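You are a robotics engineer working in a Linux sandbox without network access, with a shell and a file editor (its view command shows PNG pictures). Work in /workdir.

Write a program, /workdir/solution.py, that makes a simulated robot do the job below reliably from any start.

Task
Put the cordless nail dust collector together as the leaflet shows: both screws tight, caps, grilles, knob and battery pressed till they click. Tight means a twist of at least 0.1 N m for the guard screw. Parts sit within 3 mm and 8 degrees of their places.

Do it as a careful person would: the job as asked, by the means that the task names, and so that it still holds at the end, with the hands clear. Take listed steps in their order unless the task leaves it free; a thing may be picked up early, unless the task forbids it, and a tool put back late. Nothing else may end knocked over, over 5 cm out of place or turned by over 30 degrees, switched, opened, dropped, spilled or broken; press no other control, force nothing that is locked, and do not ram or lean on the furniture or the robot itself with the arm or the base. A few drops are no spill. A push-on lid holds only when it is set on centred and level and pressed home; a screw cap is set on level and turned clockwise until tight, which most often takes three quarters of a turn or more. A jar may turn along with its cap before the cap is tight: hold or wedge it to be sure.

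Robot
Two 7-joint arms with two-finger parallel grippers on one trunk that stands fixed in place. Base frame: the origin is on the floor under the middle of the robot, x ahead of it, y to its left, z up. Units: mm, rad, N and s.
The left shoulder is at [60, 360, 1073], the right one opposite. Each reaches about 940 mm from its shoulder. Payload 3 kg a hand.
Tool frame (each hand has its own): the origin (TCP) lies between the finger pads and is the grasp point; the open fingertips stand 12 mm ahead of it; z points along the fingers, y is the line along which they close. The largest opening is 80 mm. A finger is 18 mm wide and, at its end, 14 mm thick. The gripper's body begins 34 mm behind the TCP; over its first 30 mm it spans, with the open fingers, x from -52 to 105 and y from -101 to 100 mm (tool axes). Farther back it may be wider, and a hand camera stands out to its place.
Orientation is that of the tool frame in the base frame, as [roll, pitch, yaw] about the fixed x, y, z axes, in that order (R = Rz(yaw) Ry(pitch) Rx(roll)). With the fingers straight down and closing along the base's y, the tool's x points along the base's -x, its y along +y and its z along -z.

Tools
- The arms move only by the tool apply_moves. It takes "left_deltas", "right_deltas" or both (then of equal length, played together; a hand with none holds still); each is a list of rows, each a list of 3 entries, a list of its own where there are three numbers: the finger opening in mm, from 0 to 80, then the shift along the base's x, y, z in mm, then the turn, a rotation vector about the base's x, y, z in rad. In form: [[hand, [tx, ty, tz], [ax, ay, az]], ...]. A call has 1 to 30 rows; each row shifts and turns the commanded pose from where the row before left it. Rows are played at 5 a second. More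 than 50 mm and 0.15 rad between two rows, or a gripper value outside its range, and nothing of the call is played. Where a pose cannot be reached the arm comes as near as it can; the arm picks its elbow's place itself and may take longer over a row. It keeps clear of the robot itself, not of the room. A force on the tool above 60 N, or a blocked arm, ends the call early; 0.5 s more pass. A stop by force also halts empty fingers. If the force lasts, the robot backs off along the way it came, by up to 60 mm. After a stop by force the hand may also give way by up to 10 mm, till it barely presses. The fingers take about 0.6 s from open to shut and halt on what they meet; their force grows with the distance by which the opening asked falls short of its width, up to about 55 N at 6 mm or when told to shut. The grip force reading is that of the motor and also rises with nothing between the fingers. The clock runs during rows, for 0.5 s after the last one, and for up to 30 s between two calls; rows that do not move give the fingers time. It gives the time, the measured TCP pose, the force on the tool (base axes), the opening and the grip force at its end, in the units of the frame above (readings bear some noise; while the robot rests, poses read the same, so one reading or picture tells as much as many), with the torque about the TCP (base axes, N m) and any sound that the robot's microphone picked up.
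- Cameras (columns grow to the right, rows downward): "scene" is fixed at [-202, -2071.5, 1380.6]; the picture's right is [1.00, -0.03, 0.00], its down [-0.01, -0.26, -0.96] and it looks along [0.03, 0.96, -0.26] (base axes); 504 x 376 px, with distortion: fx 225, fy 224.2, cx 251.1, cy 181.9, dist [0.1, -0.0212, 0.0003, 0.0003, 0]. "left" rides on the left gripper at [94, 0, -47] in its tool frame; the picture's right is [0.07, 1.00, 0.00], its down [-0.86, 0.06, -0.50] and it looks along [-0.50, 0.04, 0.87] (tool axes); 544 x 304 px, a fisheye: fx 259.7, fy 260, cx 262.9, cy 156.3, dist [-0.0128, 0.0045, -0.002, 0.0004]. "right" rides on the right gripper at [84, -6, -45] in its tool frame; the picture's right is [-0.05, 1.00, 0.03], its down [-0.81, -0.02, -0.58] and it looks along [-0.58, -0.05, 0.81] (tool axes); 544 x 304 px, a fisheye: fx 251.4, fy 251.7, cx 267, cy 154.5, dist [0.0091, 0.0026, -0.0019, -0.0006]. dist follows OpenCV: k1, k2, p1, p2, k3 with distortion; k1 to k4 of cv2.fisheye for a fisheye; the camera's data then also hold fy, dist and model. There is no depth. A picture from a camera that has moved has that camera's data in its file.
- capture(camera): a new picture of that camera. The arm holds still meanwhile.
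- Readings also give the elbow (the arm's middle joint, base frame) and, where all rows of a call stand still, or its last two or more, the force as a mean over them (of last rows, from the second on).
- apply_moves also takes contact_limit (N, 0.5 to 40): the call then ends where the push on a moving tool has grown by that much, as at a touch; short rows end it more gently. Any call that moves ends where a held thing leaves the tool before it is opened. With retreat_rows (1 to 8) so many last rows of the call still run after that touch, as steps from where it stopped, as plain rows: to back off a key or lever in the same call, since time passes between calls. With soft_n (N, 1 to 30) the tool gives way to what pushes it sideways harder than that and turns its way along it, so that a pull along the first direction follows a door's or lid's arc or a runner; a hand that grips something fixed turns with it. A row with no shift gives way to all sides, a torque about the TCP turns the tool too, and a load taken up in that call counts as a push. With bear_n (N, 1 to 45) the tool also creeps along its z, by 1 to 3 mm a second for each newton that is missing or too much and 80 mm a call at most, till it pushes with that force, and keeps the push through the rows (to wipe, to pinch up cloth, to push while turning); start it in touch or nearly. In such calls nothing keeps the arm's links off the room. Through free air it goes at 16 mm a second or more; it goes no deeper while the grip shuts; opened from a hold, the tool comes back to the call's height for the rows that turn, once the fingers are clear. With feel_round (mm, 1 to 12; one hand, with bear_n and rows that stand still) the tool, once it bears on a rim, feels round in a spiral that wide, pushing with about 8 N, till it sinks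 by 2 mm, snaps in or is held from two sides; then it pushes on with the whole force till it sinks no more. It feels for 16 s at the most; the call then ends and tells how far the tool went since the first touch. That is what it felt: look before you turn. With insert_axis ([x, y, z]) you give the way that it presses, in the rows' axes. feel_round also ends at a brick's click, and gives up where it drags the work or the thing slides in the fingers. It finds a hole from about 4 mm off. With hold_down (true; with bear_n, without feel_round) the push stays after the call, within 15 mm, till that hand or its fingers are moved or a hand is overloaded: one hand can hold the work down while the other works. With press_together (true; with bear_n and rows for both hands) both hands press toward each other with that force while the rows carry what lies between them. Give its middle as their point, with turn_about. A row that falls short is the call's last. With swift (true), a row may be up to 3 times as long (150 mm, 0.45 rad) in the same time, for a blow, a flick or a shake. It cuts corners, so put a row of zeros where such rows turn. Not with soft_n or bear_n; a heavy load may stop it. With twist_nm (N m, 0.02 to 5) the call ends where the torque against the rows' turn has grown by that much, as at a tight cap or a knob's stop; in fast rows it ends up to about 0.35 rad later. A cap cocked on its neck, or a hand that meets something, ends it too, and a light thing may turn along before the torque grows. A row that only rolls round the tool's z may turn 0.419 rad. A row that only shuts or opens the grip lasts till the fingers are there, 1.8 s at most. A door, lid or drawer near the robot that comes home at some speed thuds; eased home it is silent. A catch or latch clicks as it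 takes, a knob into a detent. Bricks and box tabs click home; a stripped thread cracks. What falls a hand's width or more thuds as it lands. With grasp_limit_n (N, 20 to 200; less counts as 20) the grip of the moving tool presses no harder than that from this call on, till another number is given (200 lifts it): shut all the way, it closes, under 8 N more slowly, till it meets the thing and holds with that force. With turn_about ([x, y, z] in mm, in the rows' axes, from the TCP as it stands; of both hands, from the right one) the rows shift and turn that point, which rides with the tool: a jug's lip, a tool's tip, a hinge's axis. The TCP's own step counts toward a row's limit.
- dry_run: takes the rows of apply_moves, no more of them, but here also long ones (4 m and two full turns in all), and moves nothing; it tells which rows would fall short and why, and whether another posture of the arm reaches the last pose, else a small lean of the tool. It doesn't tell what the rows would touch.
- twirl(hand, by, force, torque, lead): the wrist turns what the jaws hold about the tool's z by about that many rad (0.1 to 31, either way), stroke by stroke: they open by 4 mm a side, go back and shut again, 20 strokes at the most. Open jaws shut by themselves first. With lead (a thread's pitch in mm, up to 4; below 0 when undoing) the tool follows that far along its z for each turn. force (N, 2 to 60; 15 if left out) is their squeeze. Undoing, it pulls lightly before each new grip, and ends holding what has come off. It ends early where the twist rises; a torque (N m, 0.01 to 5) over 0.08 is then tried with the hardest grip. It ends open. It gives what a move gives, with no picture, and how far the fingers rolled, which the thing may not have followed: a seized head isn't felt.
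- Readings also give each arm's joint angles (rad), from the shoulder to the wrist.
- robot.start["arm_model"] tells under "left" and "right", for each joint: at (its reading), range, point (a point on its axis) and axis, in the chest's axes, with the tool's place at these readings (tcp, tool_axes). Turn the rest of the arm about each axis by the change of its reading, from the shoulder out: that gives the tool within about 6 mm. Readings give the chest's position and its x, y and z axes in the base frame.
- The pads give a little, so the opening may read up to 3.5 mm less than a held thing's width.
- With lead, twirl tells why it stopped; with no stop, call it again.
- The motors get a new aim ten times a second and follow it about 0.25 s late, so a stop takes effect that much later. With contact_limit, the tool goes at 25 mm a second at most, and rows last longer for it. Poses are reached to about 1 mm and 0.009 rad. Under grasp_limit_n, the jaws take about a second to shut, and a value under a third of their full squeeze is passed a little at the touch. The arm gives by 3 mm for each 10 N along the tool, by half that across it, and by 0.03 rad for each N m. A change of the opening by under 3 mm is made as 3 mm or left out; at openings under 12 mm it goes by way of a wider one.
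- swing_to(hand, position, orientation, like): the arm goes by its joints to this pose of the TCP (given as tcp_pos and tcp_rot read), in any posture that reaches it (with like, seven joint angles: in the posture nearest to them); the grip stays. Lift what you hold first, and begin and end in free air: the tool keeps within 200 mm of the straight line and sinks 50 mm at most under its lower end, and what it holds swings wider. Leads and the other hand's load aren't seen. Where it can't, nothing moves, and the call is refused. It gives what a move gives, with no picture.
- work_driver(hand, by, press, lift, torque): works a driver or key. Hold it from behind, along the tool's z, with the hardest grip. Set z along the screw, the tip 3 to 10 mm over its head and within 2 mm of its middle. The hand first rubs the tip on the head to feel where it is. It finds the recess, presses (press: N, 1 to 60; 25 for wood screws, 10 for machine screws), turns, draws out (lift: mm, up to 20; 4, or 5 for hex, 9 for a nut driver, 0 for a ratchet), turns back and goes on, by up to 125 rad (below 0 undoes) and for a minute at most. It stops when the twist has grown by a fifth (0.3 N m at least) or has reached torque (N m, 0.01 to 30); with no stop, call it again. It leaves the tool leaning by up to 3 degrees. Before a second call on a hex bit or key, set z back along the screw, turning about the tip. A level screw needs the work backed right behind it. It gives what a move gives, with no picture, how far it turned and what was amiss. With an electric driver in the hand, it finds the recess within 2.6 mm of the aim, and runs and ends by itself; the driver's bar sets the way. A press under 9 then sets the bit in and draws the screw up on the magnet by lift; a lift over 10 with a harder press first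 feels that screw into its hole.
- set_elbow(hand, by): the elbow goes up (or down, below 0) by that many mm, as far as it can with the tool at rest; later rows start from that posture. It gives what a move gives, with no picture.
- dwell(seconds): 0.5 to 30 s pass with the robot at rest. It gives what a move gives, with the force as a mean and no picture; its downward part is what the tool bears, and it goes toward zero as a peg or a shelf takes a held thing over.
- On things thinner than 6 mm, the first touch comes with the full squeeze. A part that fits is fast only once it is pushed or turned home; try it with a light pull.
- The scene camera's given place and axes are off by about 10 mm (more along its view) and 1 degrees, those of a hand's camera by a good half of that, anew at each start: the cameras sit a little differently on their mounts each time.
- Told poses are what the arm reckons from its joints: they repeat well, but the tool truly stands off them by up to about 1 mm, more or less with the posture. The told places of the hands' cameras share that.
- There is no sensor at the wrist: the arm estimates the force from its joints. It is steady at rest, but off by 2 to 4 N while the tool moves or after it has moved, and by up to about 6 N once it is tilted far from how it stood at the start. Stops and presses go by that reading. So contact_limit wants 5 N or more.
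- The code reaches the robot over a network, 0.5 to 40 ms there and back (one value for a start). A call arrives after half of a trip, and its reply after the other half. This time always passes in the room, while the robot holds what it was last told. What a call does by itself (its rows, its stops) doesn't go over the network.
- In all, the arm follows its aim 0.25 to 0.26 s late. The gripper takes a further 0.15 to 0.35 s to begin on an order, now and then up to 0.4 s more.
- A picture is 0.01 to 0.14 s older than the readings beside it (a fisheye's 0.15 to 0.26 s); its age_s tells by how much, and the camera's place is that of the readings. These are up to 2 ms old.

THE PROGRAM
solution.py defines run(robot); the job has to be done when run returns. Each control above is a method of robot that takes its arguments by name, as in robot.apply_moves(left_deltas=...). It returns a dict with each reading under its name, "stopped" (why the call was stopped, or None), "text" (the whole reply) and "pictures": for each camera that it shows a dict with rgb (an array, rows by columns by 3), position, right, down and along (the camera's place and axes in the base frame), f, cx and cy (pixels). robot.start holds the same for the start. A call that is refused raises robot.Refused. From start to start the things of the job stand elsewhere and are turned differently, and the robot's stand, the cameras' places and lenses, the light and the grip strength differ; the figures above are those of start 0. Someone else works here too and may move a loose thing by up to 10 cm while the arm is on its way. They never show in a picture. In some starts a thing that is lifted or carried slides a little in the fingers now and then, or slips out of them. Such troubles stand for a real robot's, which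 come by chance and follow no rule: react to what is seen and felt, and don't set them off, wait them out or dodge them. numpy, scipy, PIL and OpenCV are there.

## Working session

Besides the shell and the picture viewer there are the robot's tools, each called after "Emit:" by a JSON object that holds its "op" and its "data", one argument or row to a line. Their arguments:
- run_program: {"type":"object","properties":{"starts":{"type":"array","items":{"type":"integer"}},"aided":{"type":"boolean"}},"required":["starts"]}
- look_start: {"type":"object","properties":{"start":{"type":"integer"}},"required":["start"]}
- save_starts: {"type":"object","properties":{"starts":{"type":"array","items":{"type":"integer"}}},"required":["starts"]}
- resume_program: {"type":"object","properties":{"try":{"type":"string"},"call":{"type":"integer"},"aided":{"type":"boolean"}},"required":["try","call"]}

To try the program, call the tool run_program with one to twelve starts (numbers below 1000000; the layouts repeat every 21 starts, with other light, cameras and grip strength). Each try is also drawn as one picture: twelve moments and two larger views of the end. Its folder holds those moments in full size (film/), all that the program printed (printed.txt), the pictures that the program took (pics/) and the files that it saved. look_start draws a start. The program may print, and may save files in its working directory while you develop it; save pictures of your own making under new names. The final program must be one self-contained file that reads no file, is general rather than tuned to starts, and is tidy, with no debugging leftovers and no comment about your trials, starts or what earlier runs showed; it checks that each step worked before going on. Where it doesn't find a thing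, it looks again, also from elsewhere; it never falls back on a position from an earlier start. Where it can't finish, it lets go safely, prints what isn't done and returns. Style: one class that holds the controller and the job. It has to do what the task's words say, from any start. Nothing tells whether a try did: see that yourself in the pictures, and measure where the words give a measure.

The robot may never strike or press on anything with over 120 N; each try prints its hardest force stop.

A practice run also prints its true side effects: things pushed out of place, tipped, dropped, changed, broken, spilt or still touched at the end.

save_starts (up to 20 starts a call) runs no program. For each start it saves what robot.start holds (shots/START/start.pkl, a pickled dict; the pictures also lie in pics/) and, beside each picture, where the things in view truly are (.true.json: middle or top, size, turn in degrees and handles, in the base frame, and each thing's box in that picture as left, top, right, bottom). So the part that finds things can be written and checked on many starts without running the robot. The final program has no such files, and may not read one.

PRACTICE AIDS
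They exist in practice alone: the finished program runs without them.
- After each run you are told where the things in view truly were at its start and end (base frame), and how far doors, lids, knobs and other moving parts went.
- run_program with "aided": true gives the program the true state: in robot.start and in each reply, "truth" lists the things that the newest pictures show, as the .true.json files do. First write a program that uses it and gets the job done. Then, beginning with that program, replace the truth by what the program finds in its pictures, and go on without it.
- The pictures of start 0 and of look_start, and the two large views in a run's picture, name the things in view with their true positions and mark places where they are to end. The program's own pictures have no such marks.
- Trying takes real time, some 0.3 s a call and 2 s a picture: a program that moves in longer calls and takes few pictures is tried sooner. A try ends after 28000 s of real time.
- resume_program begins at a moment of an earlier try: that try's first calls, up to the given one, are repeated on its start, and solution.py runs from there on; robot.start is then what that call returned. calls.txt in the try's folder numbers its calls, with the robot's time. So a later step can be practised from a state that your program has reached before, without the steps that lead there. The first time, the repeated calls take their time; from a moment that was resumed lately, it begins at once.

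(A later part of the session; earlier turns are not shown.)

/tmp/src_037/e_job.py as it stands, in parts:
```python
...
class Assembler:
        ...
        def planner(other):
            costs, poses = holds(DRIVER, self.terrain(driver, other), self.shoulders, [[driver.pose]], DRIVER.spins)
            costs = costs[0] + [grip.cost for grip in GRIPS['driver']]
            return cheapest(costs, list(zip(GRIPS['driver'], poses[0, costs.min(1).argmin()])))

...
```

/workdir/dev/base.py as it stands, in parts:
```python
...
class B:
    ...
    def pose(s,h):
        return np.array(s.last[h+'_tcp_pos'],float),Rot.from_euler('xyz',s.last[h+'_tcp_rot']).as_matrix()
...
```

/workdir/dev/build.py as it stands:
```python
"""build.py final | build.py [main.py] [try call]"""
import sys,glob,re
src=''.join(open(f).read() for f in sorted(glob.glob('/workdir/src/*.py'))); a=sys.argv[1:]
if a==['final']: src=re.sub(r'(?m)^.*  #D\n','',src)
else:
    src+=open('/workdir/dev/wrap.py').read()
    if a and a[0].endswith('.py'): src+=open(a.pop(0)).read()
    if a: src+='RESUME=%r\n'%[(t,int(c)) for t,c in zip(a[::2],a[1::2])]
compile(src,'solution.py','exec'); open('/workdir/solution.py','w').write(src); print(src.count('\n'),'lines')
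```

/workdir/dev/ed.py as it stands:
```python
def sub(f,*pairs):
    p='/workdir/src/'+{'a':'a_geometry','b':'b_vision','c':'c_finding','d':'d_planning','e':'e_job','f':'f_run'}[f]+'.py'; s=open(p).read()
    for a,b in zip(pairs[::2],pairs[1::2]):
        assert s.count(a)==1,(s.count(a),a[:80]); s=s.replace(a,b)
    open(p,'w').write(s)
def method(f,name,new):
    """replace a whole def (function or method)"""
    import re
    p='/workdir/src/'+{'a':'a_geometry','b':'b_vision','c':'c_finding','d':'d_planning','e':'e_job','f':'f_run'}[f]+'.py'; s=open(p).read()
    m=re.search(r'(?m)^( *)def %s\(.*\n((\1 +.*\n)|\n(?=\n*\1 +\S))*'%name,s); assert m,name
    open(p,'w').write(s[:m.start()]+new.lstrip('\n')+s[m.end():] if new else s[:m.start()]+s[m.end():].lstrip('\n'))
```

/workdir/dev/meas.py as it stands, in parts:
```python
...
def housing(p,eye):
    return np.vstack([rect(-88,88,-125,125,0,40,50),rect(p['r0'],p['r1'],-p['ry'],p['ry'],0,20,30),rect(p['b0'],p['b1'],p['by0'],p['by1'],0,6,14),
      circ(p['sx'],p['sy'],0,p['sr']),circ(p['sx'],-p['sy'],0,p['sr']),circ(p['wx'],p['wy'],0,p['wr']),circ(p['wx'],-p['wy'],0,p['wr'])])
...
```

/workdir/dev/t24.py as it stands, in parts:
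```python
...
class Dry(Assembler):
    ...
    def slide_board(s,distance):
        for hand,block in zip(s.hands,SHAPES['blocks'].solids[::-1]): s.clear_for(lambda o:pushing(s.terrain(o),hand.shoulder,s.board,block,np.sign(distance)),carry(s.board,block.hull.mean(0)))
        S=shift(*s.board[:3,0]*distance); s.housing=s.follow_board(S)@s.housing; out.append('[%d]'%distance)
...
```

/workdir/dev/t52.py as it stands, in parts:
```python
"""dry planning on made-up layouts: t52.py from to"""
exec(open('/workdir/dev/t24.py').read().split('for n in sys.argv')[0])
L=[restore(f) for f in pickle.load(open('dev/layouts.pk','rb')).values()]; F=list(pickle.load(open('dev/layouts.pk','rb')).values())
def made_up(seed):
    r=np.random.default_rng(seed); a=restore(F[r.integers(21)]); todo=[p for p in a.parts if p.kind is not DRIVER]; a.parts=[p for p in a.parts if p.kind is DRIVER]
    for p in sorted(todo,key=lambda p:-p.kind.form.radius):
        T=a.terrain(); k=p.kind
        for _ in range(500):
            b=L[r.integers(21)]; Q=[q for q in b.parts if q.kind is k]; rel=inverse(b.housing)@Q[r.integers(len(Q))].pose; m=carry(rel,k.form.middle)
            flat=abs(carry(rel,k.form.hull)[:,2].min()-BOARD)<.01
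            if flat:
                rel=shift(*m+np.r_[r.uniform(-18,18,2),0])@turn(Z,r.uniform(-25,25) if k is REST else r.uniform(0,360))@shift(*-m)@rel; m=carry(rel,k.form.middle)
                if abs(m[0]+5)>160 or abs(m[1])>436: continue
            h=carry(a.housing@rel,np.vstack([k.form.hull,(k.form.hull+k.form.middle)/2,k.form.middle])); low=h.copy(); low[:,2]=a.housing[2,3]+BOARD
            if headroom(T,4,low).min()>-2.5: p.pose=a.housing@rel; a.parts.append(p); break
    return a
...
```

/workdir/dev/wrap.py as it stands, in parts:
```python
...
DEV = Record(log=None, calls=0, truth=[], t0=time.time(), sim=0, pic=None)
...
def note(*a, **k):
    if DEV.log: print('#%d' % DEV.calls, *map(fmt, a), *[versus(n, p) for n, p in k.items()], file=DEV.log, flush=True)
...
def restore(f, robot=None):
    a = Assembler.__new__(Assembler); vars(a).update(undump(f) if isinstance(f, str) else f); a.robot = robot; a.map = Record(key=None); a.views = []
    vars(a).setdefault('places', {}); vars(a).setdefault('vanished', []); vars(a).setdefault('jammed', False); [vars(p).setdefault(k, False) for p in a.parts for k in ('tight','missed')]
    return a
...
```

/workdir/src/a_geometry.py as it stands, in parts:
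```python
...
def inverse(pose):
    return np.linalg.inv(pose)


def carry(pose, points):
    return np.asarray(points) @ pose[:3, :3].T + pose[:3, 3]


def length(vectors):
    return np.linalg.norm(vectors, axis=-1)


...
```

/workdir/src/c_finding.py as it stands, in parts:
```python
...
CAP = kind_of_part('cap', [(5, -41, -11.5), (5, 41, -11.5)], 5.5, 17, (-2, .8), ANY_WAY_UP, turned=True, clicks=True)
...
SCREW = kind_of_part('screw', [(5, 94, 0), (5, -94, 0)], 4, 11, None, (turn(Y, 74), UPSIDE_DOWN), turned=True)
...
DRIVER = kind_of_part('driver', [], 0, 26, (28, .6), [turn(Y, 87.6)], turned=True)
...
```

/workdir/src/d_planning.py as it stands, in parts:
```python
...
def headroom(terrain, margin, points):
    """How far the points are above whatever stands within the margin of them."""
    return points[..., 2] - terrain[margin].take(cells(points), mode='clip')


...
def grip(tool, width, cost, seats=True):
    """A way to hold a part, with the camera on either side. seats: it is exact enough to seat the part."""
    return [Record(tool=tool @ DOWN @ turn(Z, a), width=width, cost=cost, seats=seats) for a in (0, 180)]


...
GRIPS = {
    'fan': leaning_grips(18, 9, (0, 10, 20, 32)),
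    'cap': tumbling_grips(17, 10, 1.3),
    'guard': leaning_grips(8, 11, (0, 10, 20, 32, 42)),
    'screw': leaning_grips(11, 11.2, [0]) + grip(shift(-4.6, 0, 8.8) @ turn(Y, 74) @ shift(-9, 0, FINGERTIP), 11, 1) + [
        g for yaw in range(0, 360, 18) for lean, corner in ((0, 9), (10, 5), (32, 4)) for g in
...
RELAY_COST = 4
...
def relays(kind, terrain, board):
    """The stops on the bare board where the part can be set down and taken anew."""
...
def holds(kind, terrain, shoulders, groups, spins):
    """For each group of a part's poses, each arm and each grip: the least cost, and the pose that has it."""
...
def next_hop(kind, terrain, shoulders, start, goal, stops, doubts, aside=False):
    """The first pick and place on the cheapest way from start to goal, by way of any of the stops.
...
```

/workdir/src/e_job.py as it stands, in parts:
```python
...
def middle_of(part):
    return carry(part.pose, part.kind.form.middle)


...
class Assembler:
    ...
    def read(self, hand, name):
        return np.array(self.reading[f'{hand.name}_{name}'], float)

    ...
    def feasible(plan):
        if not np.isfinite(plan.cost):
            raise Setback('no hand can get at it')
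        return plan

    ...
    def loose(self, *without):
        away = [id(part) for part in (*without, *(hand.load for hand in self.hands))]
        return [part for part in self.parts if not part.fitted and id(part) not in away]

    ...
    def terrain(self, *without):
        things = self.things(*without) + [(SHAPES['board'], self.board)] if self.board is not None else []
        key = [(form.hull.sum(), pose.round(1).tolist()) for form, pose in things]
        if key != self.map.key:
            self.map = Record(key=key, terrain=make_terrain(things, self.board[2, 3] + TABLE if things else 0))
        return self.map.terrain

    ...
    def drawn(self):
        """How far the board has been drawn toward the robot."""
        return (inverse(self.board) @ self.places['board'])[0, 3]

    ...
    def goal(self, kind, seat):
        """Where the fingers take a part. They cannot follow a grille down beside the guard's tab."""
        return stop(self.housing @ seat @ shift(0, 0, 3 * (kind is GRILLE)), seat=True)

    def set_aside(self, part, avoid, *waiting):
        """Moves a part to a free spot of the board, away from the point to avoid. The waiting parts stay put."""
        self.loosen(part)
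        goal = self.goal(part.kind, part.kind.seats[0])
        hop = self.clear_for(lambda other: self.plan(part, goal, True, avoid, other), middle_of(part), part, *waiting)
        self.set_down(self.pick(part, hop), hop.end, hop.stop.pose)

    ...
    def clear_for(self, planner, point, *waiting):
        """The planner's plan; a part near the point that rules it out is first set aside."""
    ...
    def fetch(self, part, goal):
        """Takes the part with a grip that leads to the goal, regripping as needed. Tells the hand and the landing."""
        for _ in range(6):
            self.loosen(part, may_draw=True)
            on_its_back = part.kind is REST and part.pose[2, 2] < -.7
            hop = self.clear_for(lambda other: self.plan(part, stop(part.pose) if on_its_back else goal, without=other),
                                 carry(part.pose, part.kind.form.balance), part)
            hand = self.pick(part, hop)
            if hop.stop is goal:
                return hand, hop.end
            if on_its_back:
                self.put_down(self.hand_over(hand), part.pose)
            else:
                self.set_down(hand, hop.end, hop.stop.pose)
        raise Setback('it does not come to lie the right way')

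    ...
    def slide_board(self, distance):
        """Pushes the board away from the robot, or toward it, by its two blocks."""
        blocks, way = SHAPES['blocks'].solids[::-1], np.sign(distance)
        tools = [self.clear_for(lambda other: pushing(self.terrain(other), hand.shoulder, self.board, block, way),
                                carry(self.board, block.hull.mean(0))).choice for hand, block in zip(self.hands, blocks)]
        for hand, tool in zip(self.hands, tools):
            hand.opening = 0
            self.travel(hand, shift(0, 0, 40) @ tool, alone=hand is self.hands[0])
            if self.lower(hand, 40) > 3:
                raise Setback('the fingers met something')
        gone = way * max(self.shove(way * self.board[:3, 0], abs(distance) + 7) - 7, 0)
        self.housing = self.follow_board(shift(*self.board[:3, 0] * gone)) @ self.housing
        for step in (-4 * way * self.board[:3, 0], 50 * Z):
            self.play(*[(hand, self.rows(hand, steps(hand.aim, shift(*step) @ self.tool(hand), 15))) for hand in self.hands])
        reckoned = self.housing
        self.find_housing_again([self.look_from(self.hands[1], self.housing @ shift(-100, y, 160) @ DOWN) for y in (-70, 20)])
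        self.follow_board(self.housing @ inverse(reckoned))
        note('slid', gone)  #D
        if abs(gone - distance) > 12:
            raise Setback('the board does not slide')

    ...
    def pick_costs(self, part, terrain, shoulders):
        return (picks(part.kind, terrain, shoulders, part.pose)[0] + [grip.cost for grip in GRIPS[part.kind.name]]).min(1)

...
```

```bash
cd /workdir; pgrep -af t52; cat dev/dry1.txt | cut -c1-200; python3 dev/build.py final; grep -c "note(\|DEV" solution.py; free -m
```

```text
1002 33s resR6(30,15)> [-70] scrR10(0,0)> scrR16(10,10)> d1 d2 filR4(0,0)> batR12(0,0)> batR6(45,45)> [70]
Stopped because no hand can get at it. Not done: fit screw 1, fit screw 2, tighten the screws, lay the screwdriver back, fit filter 1, fit filter 2, fit grille 1, fit grille 2, fit battery 1, fit knob
1003 66s resL6(18,0)> [-110] SET:screw:no hand can  SET:screw:no hand can  SET:screw:no hand can  FAIL [110]
1004 25s fanL5(0,0)> resL14(14,34)> [-90] scrR16(13,32)> d2 d1 [89]
1005 29s [-90] scrR9(0,0)> scrR15(3,10)> d1 d2 batR8(14,69)> [90]
1006 46s resR7(29,0)> capR8(44,34)> [-90] scrR8(0,74) filR4(0,0)> scrR12(0,0)> d1 d2 batR11(0,0)> batR6(45,45)> [89]
1007 36s [-110] scrR12(0,0)> scrR12(0,0)> d1 d2 batR10(0,0)> drag[-0.8  0.6] resL13(15,15)> [110]
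1008 31s [-90] scrR10(0,0)> scrR10(0,0)> d1 d1 batR10(0,0)> batR6(45,45)> [90]
Stopped because no hand can get at it. Not done: fit screw 1, fit screw 2, tighten the screws, lay the screwdriver back, fit filter 1, fit filter 2, fit grille 1, fit grille 2, fit battery 1, fit knob
1009 79s resL5(18,0)> [-90] griR6(10,10)> SET:screw:no hand can  scrR57(0,0)> SET:screw:no hand can  filR5(0,0)> SET:screw:no hand can  FAIL [89]
1010 27s resL54(0,0)> [-90] d1 d2 batR11(0,0)> batR6(32,58)> resL13(0,25)> [90]
2010 lines
0
               total        used        free      shared  buff/cache   available
Mem:            3984         709        3134          13         411        3275
Swap:              0           0           0
```

Emit:
{"op": "run_program", "data": {
  "starts": [60,61,63,64,65,66]
}}

```text
start 60: the program ran to its end; ended at 2023 s after 959 calls; force stops 0; side effects: none; picture: runs/053_start60/film.png
truly, at the start (base frame, mm): fan guard middle [839.0, 240.0, 739.0], turned 74.0 degrees; fan wheel middle [715.0, 333.0, 736.0], turned 141.0 degrees; filter cartridge middle [792.0, -238.0, 737.0], turned 113.0 degrees; fan wheel middle [564.0, 14.0, 736.0], turned 104.0 degrees; filter cartridge middle [787.0, -325.0, 737.0], turned 88.0 degrees; wrist rest middle [632.0, 262.0, 746.0], turned 86.0 degrees; hub cap middle [593.0, -107.0, 732.0], turned 128.0 degrees; filter grille middle [810.0, -431.0, 733.0], turned -13.0 degrees; hub cap middle [584.0, 313.0, 732.0], turned 154.0 degrees; guard screw middle [878.0, -340.0, 720.0], turned 71.0 degrees; filter grille middle [647.0, -455.0, 733.0], turned 10.0 degrees; speed knob middle [650.0, -343.0, 735.0], turned 99.0 degrees; battery pack middle [721.0, -377.0, 737.0],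 turned -76.0 degrees; cross screwdriver middle [579.0, -336.0, 743.0], turned -94.0 degrees; dust collector housing middle [720.0, -55.0, 754.0], turned -94.0 degrees
truly, at the end (base frame, mm): fan guard middle [721.0, -54.0, 781.0], turned 87.0 degrees; filter cartridge middle [718.0, -96.0, 783.0], turned 87.0 degrees; filter cartridge middle [723.0, -13.0, 783.0], turned 87.0 degrees; wrist rest middle [650.0, -49.0, 777.0], turned 86.0 degrees; guard screw middle [726.0, 40.0, 770.0], turned 45.0 degrees; filter grille middle [718.0, -96.0, 792.0], turned -93.0 degrees; guard screw middle [715.0, -148.0, 770.0], turned 68.0 degrees; filter grille middle [723.0, -13.0, 792.0], turned -94.0 degrees; speed knob middle [789.0, 12.0, 778.0], turned -83.0 degrees; battery pack middle [782.0, -98.0, 768.0], turned 86.0 degrees; cross screwdriver middle [571.0, -336.0, 743.0], turned -98.0 degrees

start 61: the program ran to its end; ended at 1545 s after 840 calls; force stops 0; side effects: none; picture: runs/053_start61/film.png
truly, at the start (base frame, mm): fan guard middle [901.0, 279.0, 740.0], turned -62.0 degrees; fan wheel middle [757.0, 328.0, 737.0], turned -139.0 degrees; filter cartridge middle [801.0, -279.0, 738.0], turned -87.0 degrees; fan wheel middle [568.0, 1.0, 737.0], turned 82.0 degrees; filter cartridge middle [831.0, -411.0, 738.0], turned -50.0 degrees; wrist rest middle [582.0, 151.0, 738.0], turned 102.0 degrees; hub cap middle [698.0, 219.0, 733.0], turned 20.0 degrees; filter grille middle [804.0, -515.0, 733.0], turned -60.0 degrees; hub cap middle [565.0, -91.0, 733.0], turned -5.0 degrees; guard screw middle [736.0, -412.0, 732.0], turned -32.0 degrees; filter grille middle [652.0, -461.0, 733.0], turned 117.0 degrees;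 speed knob middle [699.0, -309.0, 736.0], turned 151.0 degrees; battery pack middle [843.0, -193.0, 738.0], turned 78.0 degrees; dust collector housing middle [725.0, -74.0, 754.0], turned -96.0 degrees; cross screwdriver middle [578.0, -351.0, 743.0], turned -96.0 degrees; dust collector board middle [720.0, -74.0, 730.0], turned -96.0 degrees
truly, at the end (base frame, mm): fan guard middle [729.0, -74.0, 782.0], turned -95.0 degrees; filter cartridge middle [734.0, -34.0, 784.0], turned -95.0 degrees; filter cartridge middle [725.0, -115.0, 784.0], turned -95.0 degrees; wrist rest middle [659.0, -68.0, 777.0], turned 85.0 degrees; guard screw middle [739.0, 19.0, 770.0], turned 33.0 degrees; filter grille middle [725.0, -115.0, 792.0], turned -96.0 degrees; guard screw middle [721.0, -168.0, 770.0], turned -85.0 degrees; filter grille middle [734.0, -34.0, 792.0], turned 84.0 degrees; speed knob middle [800.0, -11.0, 779.0], turned 60.0 degrees; battery pack middle [790.0, -121.0, 770.0], turned 85.0 degrees; cross screwdriver middle [581.0, -353.0, 743.0], turned -95.0 degrees

start 63: the simulator could not run this start; take another

start 64: the program ran to its end; ended at 1538 s after 839 calls; force stops 0; side effects: none; picture: runs/053_start64/film.png
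truly, at the start (base frame, mm): fan guard middle [860.0, 271.0, 750.0], turned -123.0 degrees; fan wheel middle [556.0, 253.0, 747.0], turned 111.0 degrees; filter cartridge middle [757.0, -220.0, 748.0], turned -153.0 degrees; fan wheel middle [682.0, 238.0, 747.0], turned -47.0 degrees; filter cartridge middle [855.0, -329.0, 748.0], turned -129.0 degrees; wrist rest middle [607.0, 134.0, 755.0], turned -14.0 degrees; hub cap middle [846.0, 79.0, 743.0], turned -95.0 degrees; guard screw middle [602.0, -141.0, 743.0], turned -53.0 degrees; filter grille middle [824.0, -488.0, 742.0], turned -156.0 degrees; hub cap middle [692.0, 328.0, 743.0], turned 121.0 degrees; guard screw middle [525.0, -63.0, 730.0], turned -62.0 degrees; filter grille middle [700.0, -453.0, 744.0], turned 2.0 degrees; speed knob middle [668.0, -312.0, 746.0], turned -41.0 degrees; battery pack middle [841.0, -163.0, 748.0], turned -99.0 degrees; cross screwdriver middle [600.0, -332.0, 754.0], turned -89.0 degrees; dust collector housing middle [717.0, -41.0, 765.0], turned -89.0 degrees
truly, at the end (base frame, mm): fan guard middle [719.0, -47.0, 792.0], turned -89.0 degrees; filter cartridge middle [720.0, -89.0, 794.0], turned -89.0 degrees; filter cartridge middle [719.0, -7.0, 794.0], turned -89.0 degrees; wrist rest middle [647.0, -48.0, 788.0], turned -89.0 degrees; guard screw middle [721.0, -141.0, 781.0], turned -77.0 degrees; filter grille middle [720.0, -89.0, 803.0], turned -89.0 degrees; guard screw middle [717.0, 47.0, 781.0], turned -162.0 degrees; filter grille middle [719.0, -7.0, 803.0], turned -89.0 degrees; speed knob middle [782.0, 24.0, 789.0], turned -83.0 degrees; battery pack middle [784.0, -86.0, 779.0], turned 91.0 degrees; cross screwdriver middle [602.0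, -333.0, 754.0], turned -89.0 degrees

start 65: the program ran to its end; ended at 1363 s after 780 calls; force stops 0; side effects: none; picture: runs/053_start65/film.png
truly, at the start (base frame, mm): fan guard middle [912.0, 234.0, 745.0], turned 89.0 degrees; fan wheel middle [752.0, 214.0, 742.0], turned -79.0 degrees; filter cartridge middle [805.0, -314.0, 742.0], turned 156.0 degrees; fan wheel middle [593.0, 6.0, 742.0], turned -178.0 degrees; filter cartridge middle [790.0, -474.0, 742.0], turned 145.0 degrees; wrist rest middle [683.0, 131.0, 751.0], turned -172.0 degrees; hub cap middle [564.0, -121.0, 726.0], turned -45.0 degrees; filter grille middle [835.0, -567.0, 738.0], turned 40.0 degrees; hub cap middle [847.0, 227.0, 738.0], turned -51.0 degrees; guard screw middle [648.0, -271.0, 737.0], turned 160.0 degrees; filter grille middle [662.0, -511.0, 738.0], turned 46.0 degrees; speed knob middle [570.0, -257.0, 741.0], turned -154.0 degrees; battery pack middle [709.0, -409.0, 756.0], turned 40.0 degrees; cross screwdriver middle [598.0, -403.0, 748.0], turned -96.0 degrees; dust collector housing middle [747.0, -127.0, 759.0], turned -96.0 degrees; dust collector board middle [742.0, -126.0, 735.0], turned -96.0 degrees
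truly, at the end (base frame, mm): fan guard middle [749.0, -127.0, 787.0], turned 84.0 degrees; filter cartridge middle [745.0, -168.0, 788.0], turned -96.0 degrees; filter cartridge middle [753.0, -86.0, 788.0], turned -95.0 degrees; wrist rest middle [678.0, -119.0, 782.0], turned 84.0 degrees; guard screw middle [758.0, -33.0, 775.0], turned 70.0 degrees; filter grille middle [753.0, -86.0, 797.0], turned 85.0 degrees; guard screw middle [740.0, -220.0, 775.0], turned -100.0 degrees; filter grille middle [745.0, -168.0, 797.0], turned 85.0 degrees; speed knob middle [819.0, -63.0, 784.0], turned -135.0 degrees; battery pack middle [809.0, -173.0, 774.0], turned -96.0 degrees; cross screwdriver middle [602.0, -405.0, 748.0], turned -95.0 degrees

start 66: the program ran to its end; ended at 1622 s after 876 calls; force stops 0; side effects: none; picture: runs/053_start66/film.png
truly, at the start (base frame, mm): fan guard middle [829.0, 135.0, 749.0], turned 89.0 degrees; fan wheel middle [708.0, 255.0, 746.0], turned -27.0 degrees; filter cartridge middle [816.0, -457.0, 747.0], turned -66.0 degrees; fan wheel middle [731.0, 169.0, 746.0], turned 7.0 degrees; filter cartridge middle [670.0, -454.0, 747.0], turned -174.0 degrees; wrist rest middle [623.0, 182.0, 756.0], turned 125.0 degrees; hub cap middle [582.0, 73.0, 742.0], turned -62.0 degrees; filter grille middle [888.0, -543.0, 743.0], turned -93.0 degrees; hub cap middle [635.0, -303.0, 742.0], turned -128.0 degrees; guard screw middle [583.0, -81.0, 742.0], turned -7.0 degrees; filter grille middle [808.0, -337.0, 743.0], turned -125.0 degrees; speed knob middle [583.0, -50.0, 745.0], turned -144.0 degrees; battery pack middle [588.0, -261.0, 747.0], turned 166.0 degrees; dust collector housing middle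 [731.0, -145.0, 764.0], turned -90.0 degrees; cross screwdriver middle [611.0, -434.0, 753.0], turned -90.0 degrees; dust collector board middle [726.0, -145.0, 739.0], turned -90.0 degrees
truly, at the end (base frame, mm): fan guard middle [734.0, -149.0, 791.0], turned 91.0 degrees; filter cartridge middle [734.0, -191.0, 793.0], turned -89.0 degrees; filter cartridge middle [733.0, -108.0, 793.0], turned -89.0 degrees; wrist rest middle [662.0, -150.0, 787.0], turned 91.0 degrees; guard screw middle [731.0, -55.0, 780.0], turned 51.0 degrees; filter grille middle [734.0, -191.0, 802.0], turned -89.0 degrees; guard screw middle [735.0, -243.0, 780.0], turned 150.0 degrees; filter grille middle [733.0, -108.0, 802.0], turned -89.0 degrees; speed knob middle [796.0, -78.0, 788.0], turned -122.0 degrees; battery pack middle [798.0, -188.0, 778.0], turned -89.0 degrees; cross screwdriver middle [616.0, -437.0, 753.0], turned -90.0 degrees
```

```bash
cd /workdir; cp solution.py dev/final_053.py; ls runs/053_start60 | head; head -c 600 runs/053_start60/calls.txt; cat runs/053*/printed.txt | head; ls runs/053_start63 2>/dev/null; grep -c "^10" dev/dry1.txt; grep "SET\|CRASH" dev/dry1.txt | cut -c1-220
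```

```text
calls.txt
film
film.png
pics
printed.txt
solution.py
1 2.9 s apply_moves
2 5.0 s apply_moves
3 5.0 s capture
4 13.0 s apply_moves
5 13.0 s capture
6 15.6 s apply_moves
7 15.6 s capture
8 18.2 s apply_moves
9 18.2 s capture
10 22.4 s apply_moves
11 22.4 s capture
12 26.2 s apply_moves
13 26.2 s capture
14 28.8 s apply_moves
15 28.8 s capture
16 37.4 s apply_moves
17 38.8 s apply_moves
18 40.8 s apply_moves
19 51.4 s apply_moves
20 54.8 s apply_moves
21 54.8 s capture
22 57.4 s apply_moves
23 57.4 s capture
24 60.0 s apply_moves
25 60.0 s capture
26 64.2 s apply_moves
27 64.2 s capture
28 68.0 s apply_moves
29 68.0 s capture
30 70.6 s apply_moves
78
1003 66s resL6(18,0)> [-110] SET:screw:no hand can  SET:screw:no hand can  SET:screw:no hand can  FAIL [110]
1009 79s resL5(18,0)> [-90] griR6(10,10)> SET:screw:no hand can  scrR57(0,0)> SET:screw:no hand can  filR5(0,0)> SET:screw:no hand can  FAIL [89]
1026 31s resR54(0,0)> [-70] SET:cap:it lay out o scrL11(0,0)> d2 d2 batR10(14,69)> resL13(0,25)> [70]
1029 76s resL8(18,0)> [-90] griR4(0,0)> SET:screw:no hand can  filR5(0,0)> SET:screw:no hand can  SET:screw:no hand can  FAIL [89]
1038 64s resL54(0,0)> [-128] SET:screw:no hand can  SET:screw:no hand can  SET:screw:no hand can  FAIL [128]
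1044 56s scrR9(0,0)> filR5(20,20)> SET:screw:no hand can  drag[1. 0.] drag[1. 0.] drag[0.5 0.9] scrR17(33,32)> d2 d2 batR8(14,69)> resL14(0,25)>
1047 23s guaR11(42,42)> resL15(15,29)> [-90] SET:screw:it lay out o scrR10(0,0)> d1 d1 batL8(14,69)> [90]
1053 70s resL56(0,0)> [-90] scrR12(0,0)> filR12(20,20)> SET:screw:no hand can  filR6(10,10)> scrR17(0,10)> d1 d2 batR7(45,45)> resL15(10,25)> [90]
1054 48s resL5(0,0)> scrR55(0,0)> [-90] filR5(20,20)> SET:screw:no hand can  d2 d1 batR11(0,0)> batR7(45,45)> [90]
1055 92s resL4(0,0)> [-90] scrR56(0,0)> SET:screw:no hand can  knoR5(0,0)> SET:screw:no hand can  SET:screw:no hand can  FAIL [90]
1065 43s scrR10(0,0)> drag[ 1. -0.] resR5(0,0)> [-50] SET:screw:it lay out o scrR15(0,0)> scrR6(0,74) d1 d2 batL7(45,38)> [50]
1067 115s batR12(0,0)> SET:cap:no hand can  scrL8(0,0)> SET:cap:no hand can  SET:cap:no hand can  FAIL
1070 54s resL19(15,29)> [-90] SET:cap:it lay out o scrR10(0,0)> knoR4(0,0)> scrR11(0,0)> d1 d1 filR4(0,0)> batR9(0,0)> [90]
```

View /workdir/runs/053_start60/film.png

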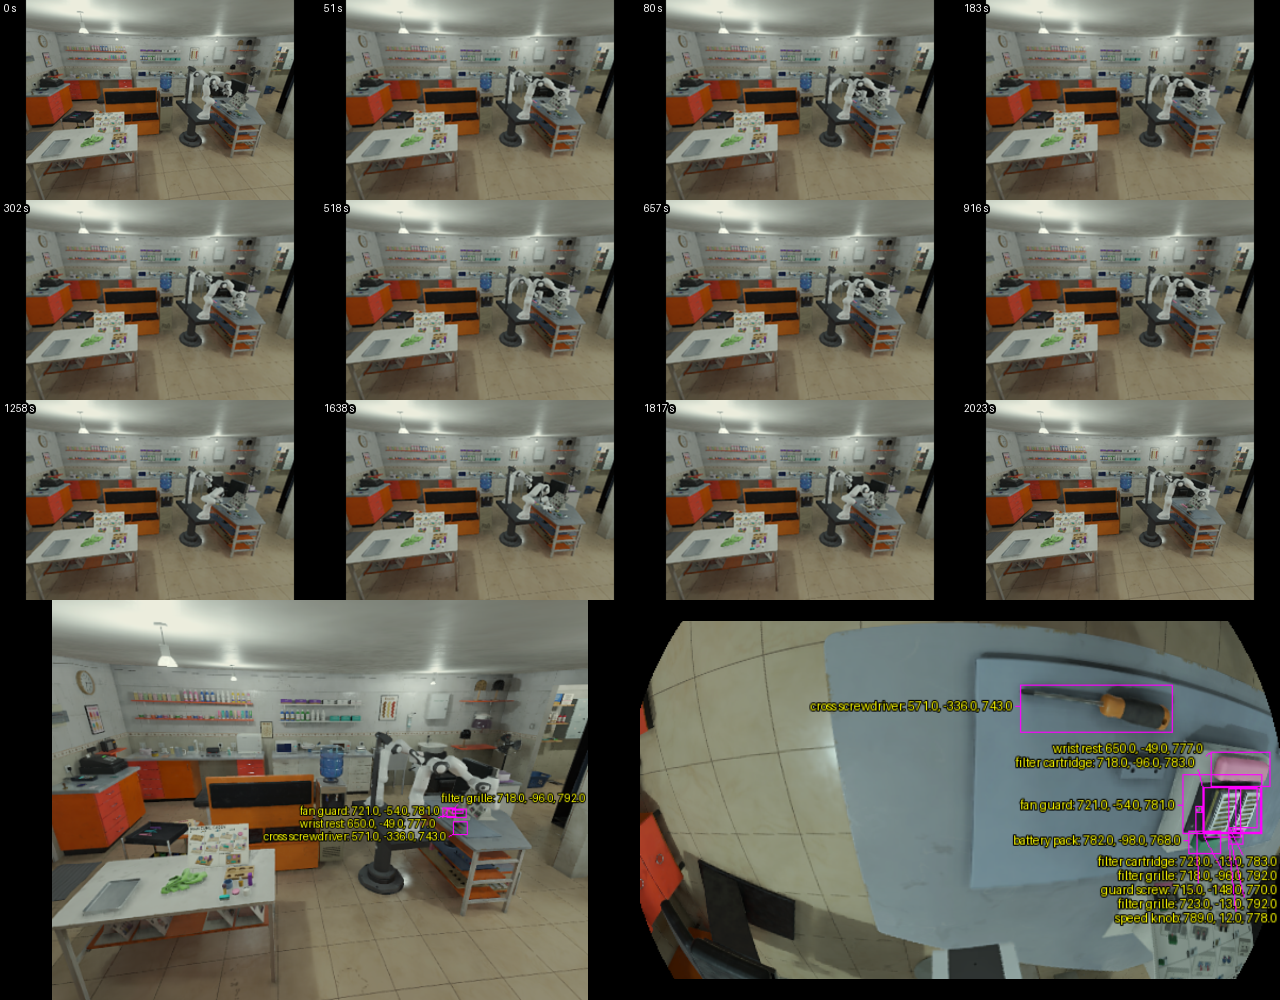

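```bash
cd /workdir && cat dev/t28.py; python3 dev/t28.py 11003 11009 11029 11038 11055 11067; python3 - <<'E'
exec(open('/workdir/dev/off.py').read())
for n in (11003,11009,11029,11038,11055,11067):
    a=restore('dev/stock%d.pk'%n); print(n,a.housing[:2,3].round(),'drawn %.0f'%a.drawn(),a.done[-1])
    for p in a.loose():
        if p.kind is (CAP if n==11067 else SCREW):
            g=a.goal(p.kind,p.kind.seats[sum(q.kind is p.kind and bool(q.fitted) for q in a.parts)]); T=a.terrain(p)
            print('  ',carry(inverse(a.board),middle_of(p)).round(),(inverse(a.board)@p.pose)[:3,2].round(1),'pick',a.pick_costs(p,T,a.shoulders),'bare',a.pick_costs(p,a.terrain(*[q for q in a.parts if q.kind is not DRIVER]),a.shoulders),'seat',holds(p.kind,T,a.shoulders,[[g.pose]],p.kind.spins)[0][0][:,:4].round(1).tolist(),'relays',len(relays(p.kind,T,a.board)))
E
```

```text
"""plan view of a saved state"""
exec(open('/workdir/dev/off.py').read())
ims=[]
for n in sys.argv[1:]:
    a=restore('runs/%s/ck%04d.pk'%(n.split(':')[0],int(n.split(':')[1])) if ':' in n else 'dev/stock%s.pk'%n)
    h=a.terrain()[0]-a.board[2,3]-TABLE; im=cv2.applyColorMap(np.clip(h*3.5,0,255).astype(np.uint8),cv2.COLORMAP_VIRIDIS)[:,:,::-1].copy()
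    for s in a.shoulders: cv2.circle(im,tuple((s[:2]-MAP_CORNER).astype(int)[::-1].tolist()),790,(255,255,255),1)
    im=im[::-1,::-1].copy()
    for p in a.loose(): cv2.putText(im,p.kind.name[:3],tuple((MAP_SIZE-(middle_of(p)[:2]-MAP_CORNER)).astype(int)[::-1].tolist()),0,.6,(255,80,80),2)
    ims.append(cv2.resize(im[250:850,350:1550],None,fx=.6,fy=.6,interpolation=cv2.INTER_AREA))
show(tile(ims,min(2,len(ims))))
11003 [639. -95.] drawn 110 fit guard 1
   [   9. -361.  -38.] [-0.1  1.   0.3] pick [ inf 1.01] bare [ inf 1.01] seat [[0.0, 0.0, inf, inf], [0.0, 0.0, inf, inf]] relays 204
   [ -39. -311.  -38.] [0.3 0.9 0.3] pick [inf  1.] bare [inf  1.] seat [[0.0, 0.0, inf, inf], [0.0, 0.0, inf, inf]] relays 192
11009 [636. -66.] drawn 90 fit guard 1
   [   4. -236.  -38.] [0.8 0.5 0.3] pick [11.24  1.6 ] bare [11.24  1.6 ] seat [[0.0, 0.0, inf, inf], [0.0, 0.0, inf, inf]] relays 204
   [ -30. -319.  -38.] [-0.9 -0.4  0.3] pick [ inf 2.64] bare [ inf 1.05] seat [[0.0, 0.0, inf, inf], [0.0, 0.0, inf, inf]] relays 204
11029 [ 641. -144.] drawn 90 fit guard 1
   [ -48. -301.  -38.] [-0.9 -0.4  0.3] pick [inf  1.] bare [inf  1.] seat [[0.0, 0.0, inf, inf], [0.0, 0.0, inf, inf]] relays 216
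   [  45. -371.  -38.] [0.8 0.5 0.3] pick [inf 2.6] bare [inf  1.] seat [[0.0, 0.0, inf, inf], [0.0, 0.0, inf, inf]] relays 192
11038 [642. -40.] drawn 128 fit guard 1
   [-128. -146.  -38.] [-0.4  0.8  0.3] pick [4.37 4.46] bare [4.37 4.46] seat [[0.0, 0.0, inf, inf], [0.0, 0.0, inf, inf]] relays 192
   [131. -43. -38.] [-0.6 -0.8  0.3] pick [inf 5.8] bare [inf 5.8] seat [[0.0, 0.0, inf, inf], [0.0, 0.0, inf, inf]] relays 204
11055 [680. -36.] drawn 90 fit guard 1
   [ -76. -266.  -38.] [ 1.  -0.   0.3] pick [ inf 2.01] bare [ inf 2.01] seat [[0.0, 0.0, inf, inf], [0.0, 0.0, inf, inf]] relays 204
   [  12. -345.  -38.] [-0.5 -0.8  0.3] pick [inf  1.] bare [inf  1.] seat [[0.0, 0.0, inf, inf], [0.0, 0.0, inf, inf]] relays 204
11067 [ 746. -126.] drawn 0 fit fan 2
   [-182.  -13.  -49.] [0. 0. 1.] pick [inf inf] bare [2.23 5.56] seat [[inf, inf, inf, inf], [0.6, 0.6, 0.0, 0.0]] relays 576
   [-182.  -13.  -49.] [0. 0. 1.] pick [inf inf] bare [2.23 5.56] seat [[inf, inf, inf, inf], [0.6, 0.6, 0.0, 0.0]] relays 576
```

View /workdir/v/a.png

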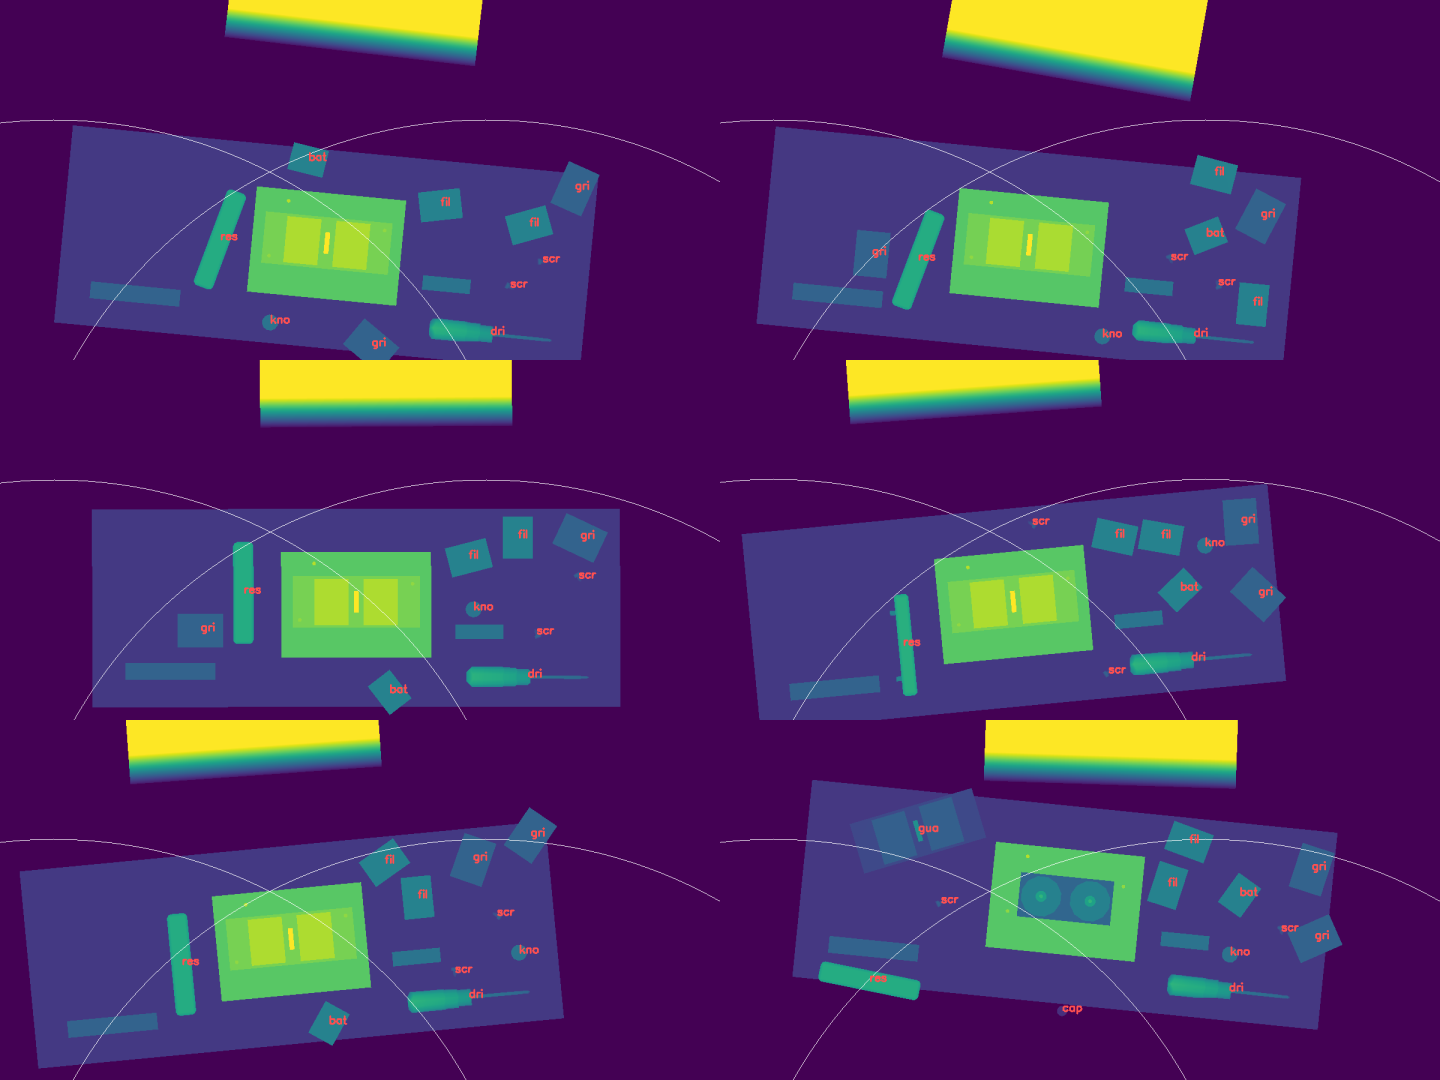

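```bash
cd /workdir && python3 - <<'E'
exec(open('/workdir/dev/ed.py').read())
method('e','plan','''    def hindrance(self, hull, avoid):
        """How much a part that is set aside with that hull is in the way, at the point to avoid or beside the screws."""
        gaps = [length(hull - point).min() for point in (avoid, *(self.housing @ SCREW.seats)[:, :3, 3])]
        return max(130 - min(gaps), 0) / 6 if gaps[0] > 70 else np.inf

    def plan(self, part, goal, without=None, avoid=None):
        """The next hop of the part on its way to the goal. With a point to avoid, the hop only sets it aside."""
        kind, terrain, aside = part.kind, self.terrain(part, without), avoid is not None
        doubts = self.doubts.setdefault(kind.name, np.zeros((2, len(GRIPS[kind.name]))))
        hop = next_hop(kind, terrain, self.shoulders, part.pose, goal, [], doubts, aside)
        if hop.cost > RELAY_COST + 3:
            stops = relays(kind, terrain, self.board)
            for place in stops if aside else []:
                place.cost += self.hindrance(carry(place.pose, kind.form.hull), avoid)
            hop = next_hop(kind, terrain, self.shoulders, part.pose, goal, stops, doubts, aside)
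        note('plan', part, hop.cost, self.hands[hop.arm], hop.way, 'direct' if hop.stop is goal else carry(inverse(self.board), hop.end[:3, 3]).round(), hop.start @ hop.grip.tool, hop.end @ hop.grip.tool)  #D
        return hop
''')
method('e','clear_for','''    def clear_for(self, planner, points, *waiting):
        """The planner's plan; a part near one of the points that rules it out is first set aside."""
        def gap(other, point):
            return length(carry(other.pose, other.kind.form.hull) - point).min()

        plan = planner(None)
        if not np.isfinite(plan.cost) and len(waiting) < 3:
            others = [other for other in self.loose(*waiting) if other.kind is not DRIVER]
            near = [(other, point) for point in points for other in sorted(others, key=lambda other: gap(other, point))[:3]]
            culprits = [(other, point) for other, point in near if np.isfinite(planner(other).cost)]
            for other, point in (culprits or [pair for pair in near if gap(*pair) < 60])[:1]:
                self.set_aside(other, point, *waiting)
                plan = planner(None)
        return self.feasible(plan)
''')
sub('e','self.plan(part, goal, True, avoid, other), middle_of(part), part','self.plan(part, goal, other, avoid), [middle_of(part)], part',
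'''goal, without=other),
                                 carry(part.pose, part.kind.form.balance), part)''','''goal, other),
                                 [carry(part.pose, part.kind.form.balance), goal.pose[:3, 3]], part)''',
'carry(self.board, block.hull.mean(0))).choice','[carry(self.board, block.hull.mean(0))]).choice')
s=open('dev/t24.py').read(); open('dev/t24.py','w').write(s.replace("carry(s.board,block.hull.mean(0))","[carry(s.board,block.hull.mean(0))]"))
s=open('dev/t52.py').read(); open('dev/t52.py','w').write(s.replace("if headroom(T,4,low).min()>-2.5:","if headroom(T,4,low).min()>-2.5 and all(length(h-middle_of(q)).min()>12 for q in a.parts):"))
E
grep -n "self.plan(" src/e_job.py | cut -c1-150; (for n in 1003 1009 1029 1044; do python3 dev/t52.py $n $((n+1)); done > dev/a.txt &  for n in 1038 1055 1053 1054; do python3 dev/t52.py $n $((n+1)); done > dev/b.txt; wait); cat dev/a.txt dev/b.txt | cut -c1-200; grep -o "[a-z]*[LR][2-9][0-9]([0-9,]*)" dev/dry1.txt | sort | uniq -c | tr '\n' ' '
```

```text
475:        hop = self.clear_for(lambda other: self.plan(part, goal, other, avoid), [middle_of(part)], part, *waiting)
546:            hop = self.clear_for(lambda other: self.plan(part, stop(part.pose) if on_its_back else goal, other),
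647:            part = min(parts, key=lambda part: len(parts) > 1 and min(self.plan(part, goal).cost, 40)
1003 22s resL14(19,15)> [-110] d1 d1 filR4(0,0)> batR12(0,0)> batR6(32,58)> [110]
1009 56s resL17(18,0)> [-90] resL5(0,0)> scrR15(10,10)> scrR13(10,10)> d1 d2 filR4(0,0)> batR7(20,63)> [89]
1029 51s resL16(18,0)> [-90] resL5(0,0)> scrR10(0,0)> d1 d1 batR11(0,0)> batR6(32,58)> [89]
1044 68s scrR9(0,0)> filR5(20,20)> SET:screw:no hand can  drag[1. 0.] drag[1. 0.] drag[0.5 0.9] scrR17(33,32)> d2 d2 batR8(14,69)> resL14(0,25)>
1038 42s resL57(0,0)> [-128] scrL11(0,0)> scrR12(0,0)> d2 d1 filR4(0,0)> batR10(0,0)> batR6(32,58)> resL16(10,25)> [128]
1055 31s resL10(15,15)> [-90] scrR10(0,0)> d2 d1 filR5(10,10)> batL8(45,38)> [90]
1053 93s resL57(0,0)> [-90] scrR12(0,0)> filR12(20,20)> SET:screw:no hand can  filR6(10,10)> scrR17(0,10)> d1 d2 batR7(45,45)> resL15(0,25)> [90]
1054 49s resL12(0,19)> scrR10(0,0)> [-90] filR6(20,20)> d1 d2 batR11(0,0)> batR7(45,45)> [90]
      2 resL54(0,0)       1 resL55(0,0)       2 resL56(0,0)       1 resR54(0,0)       1 resR58(18,3)       1 resR59(18,3)       1 resR59(24,19)       1 scrR20(7,32)       1 scrR55(0,0)       2 scrR56(0,0)       1 scrR57(0,0) 
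```

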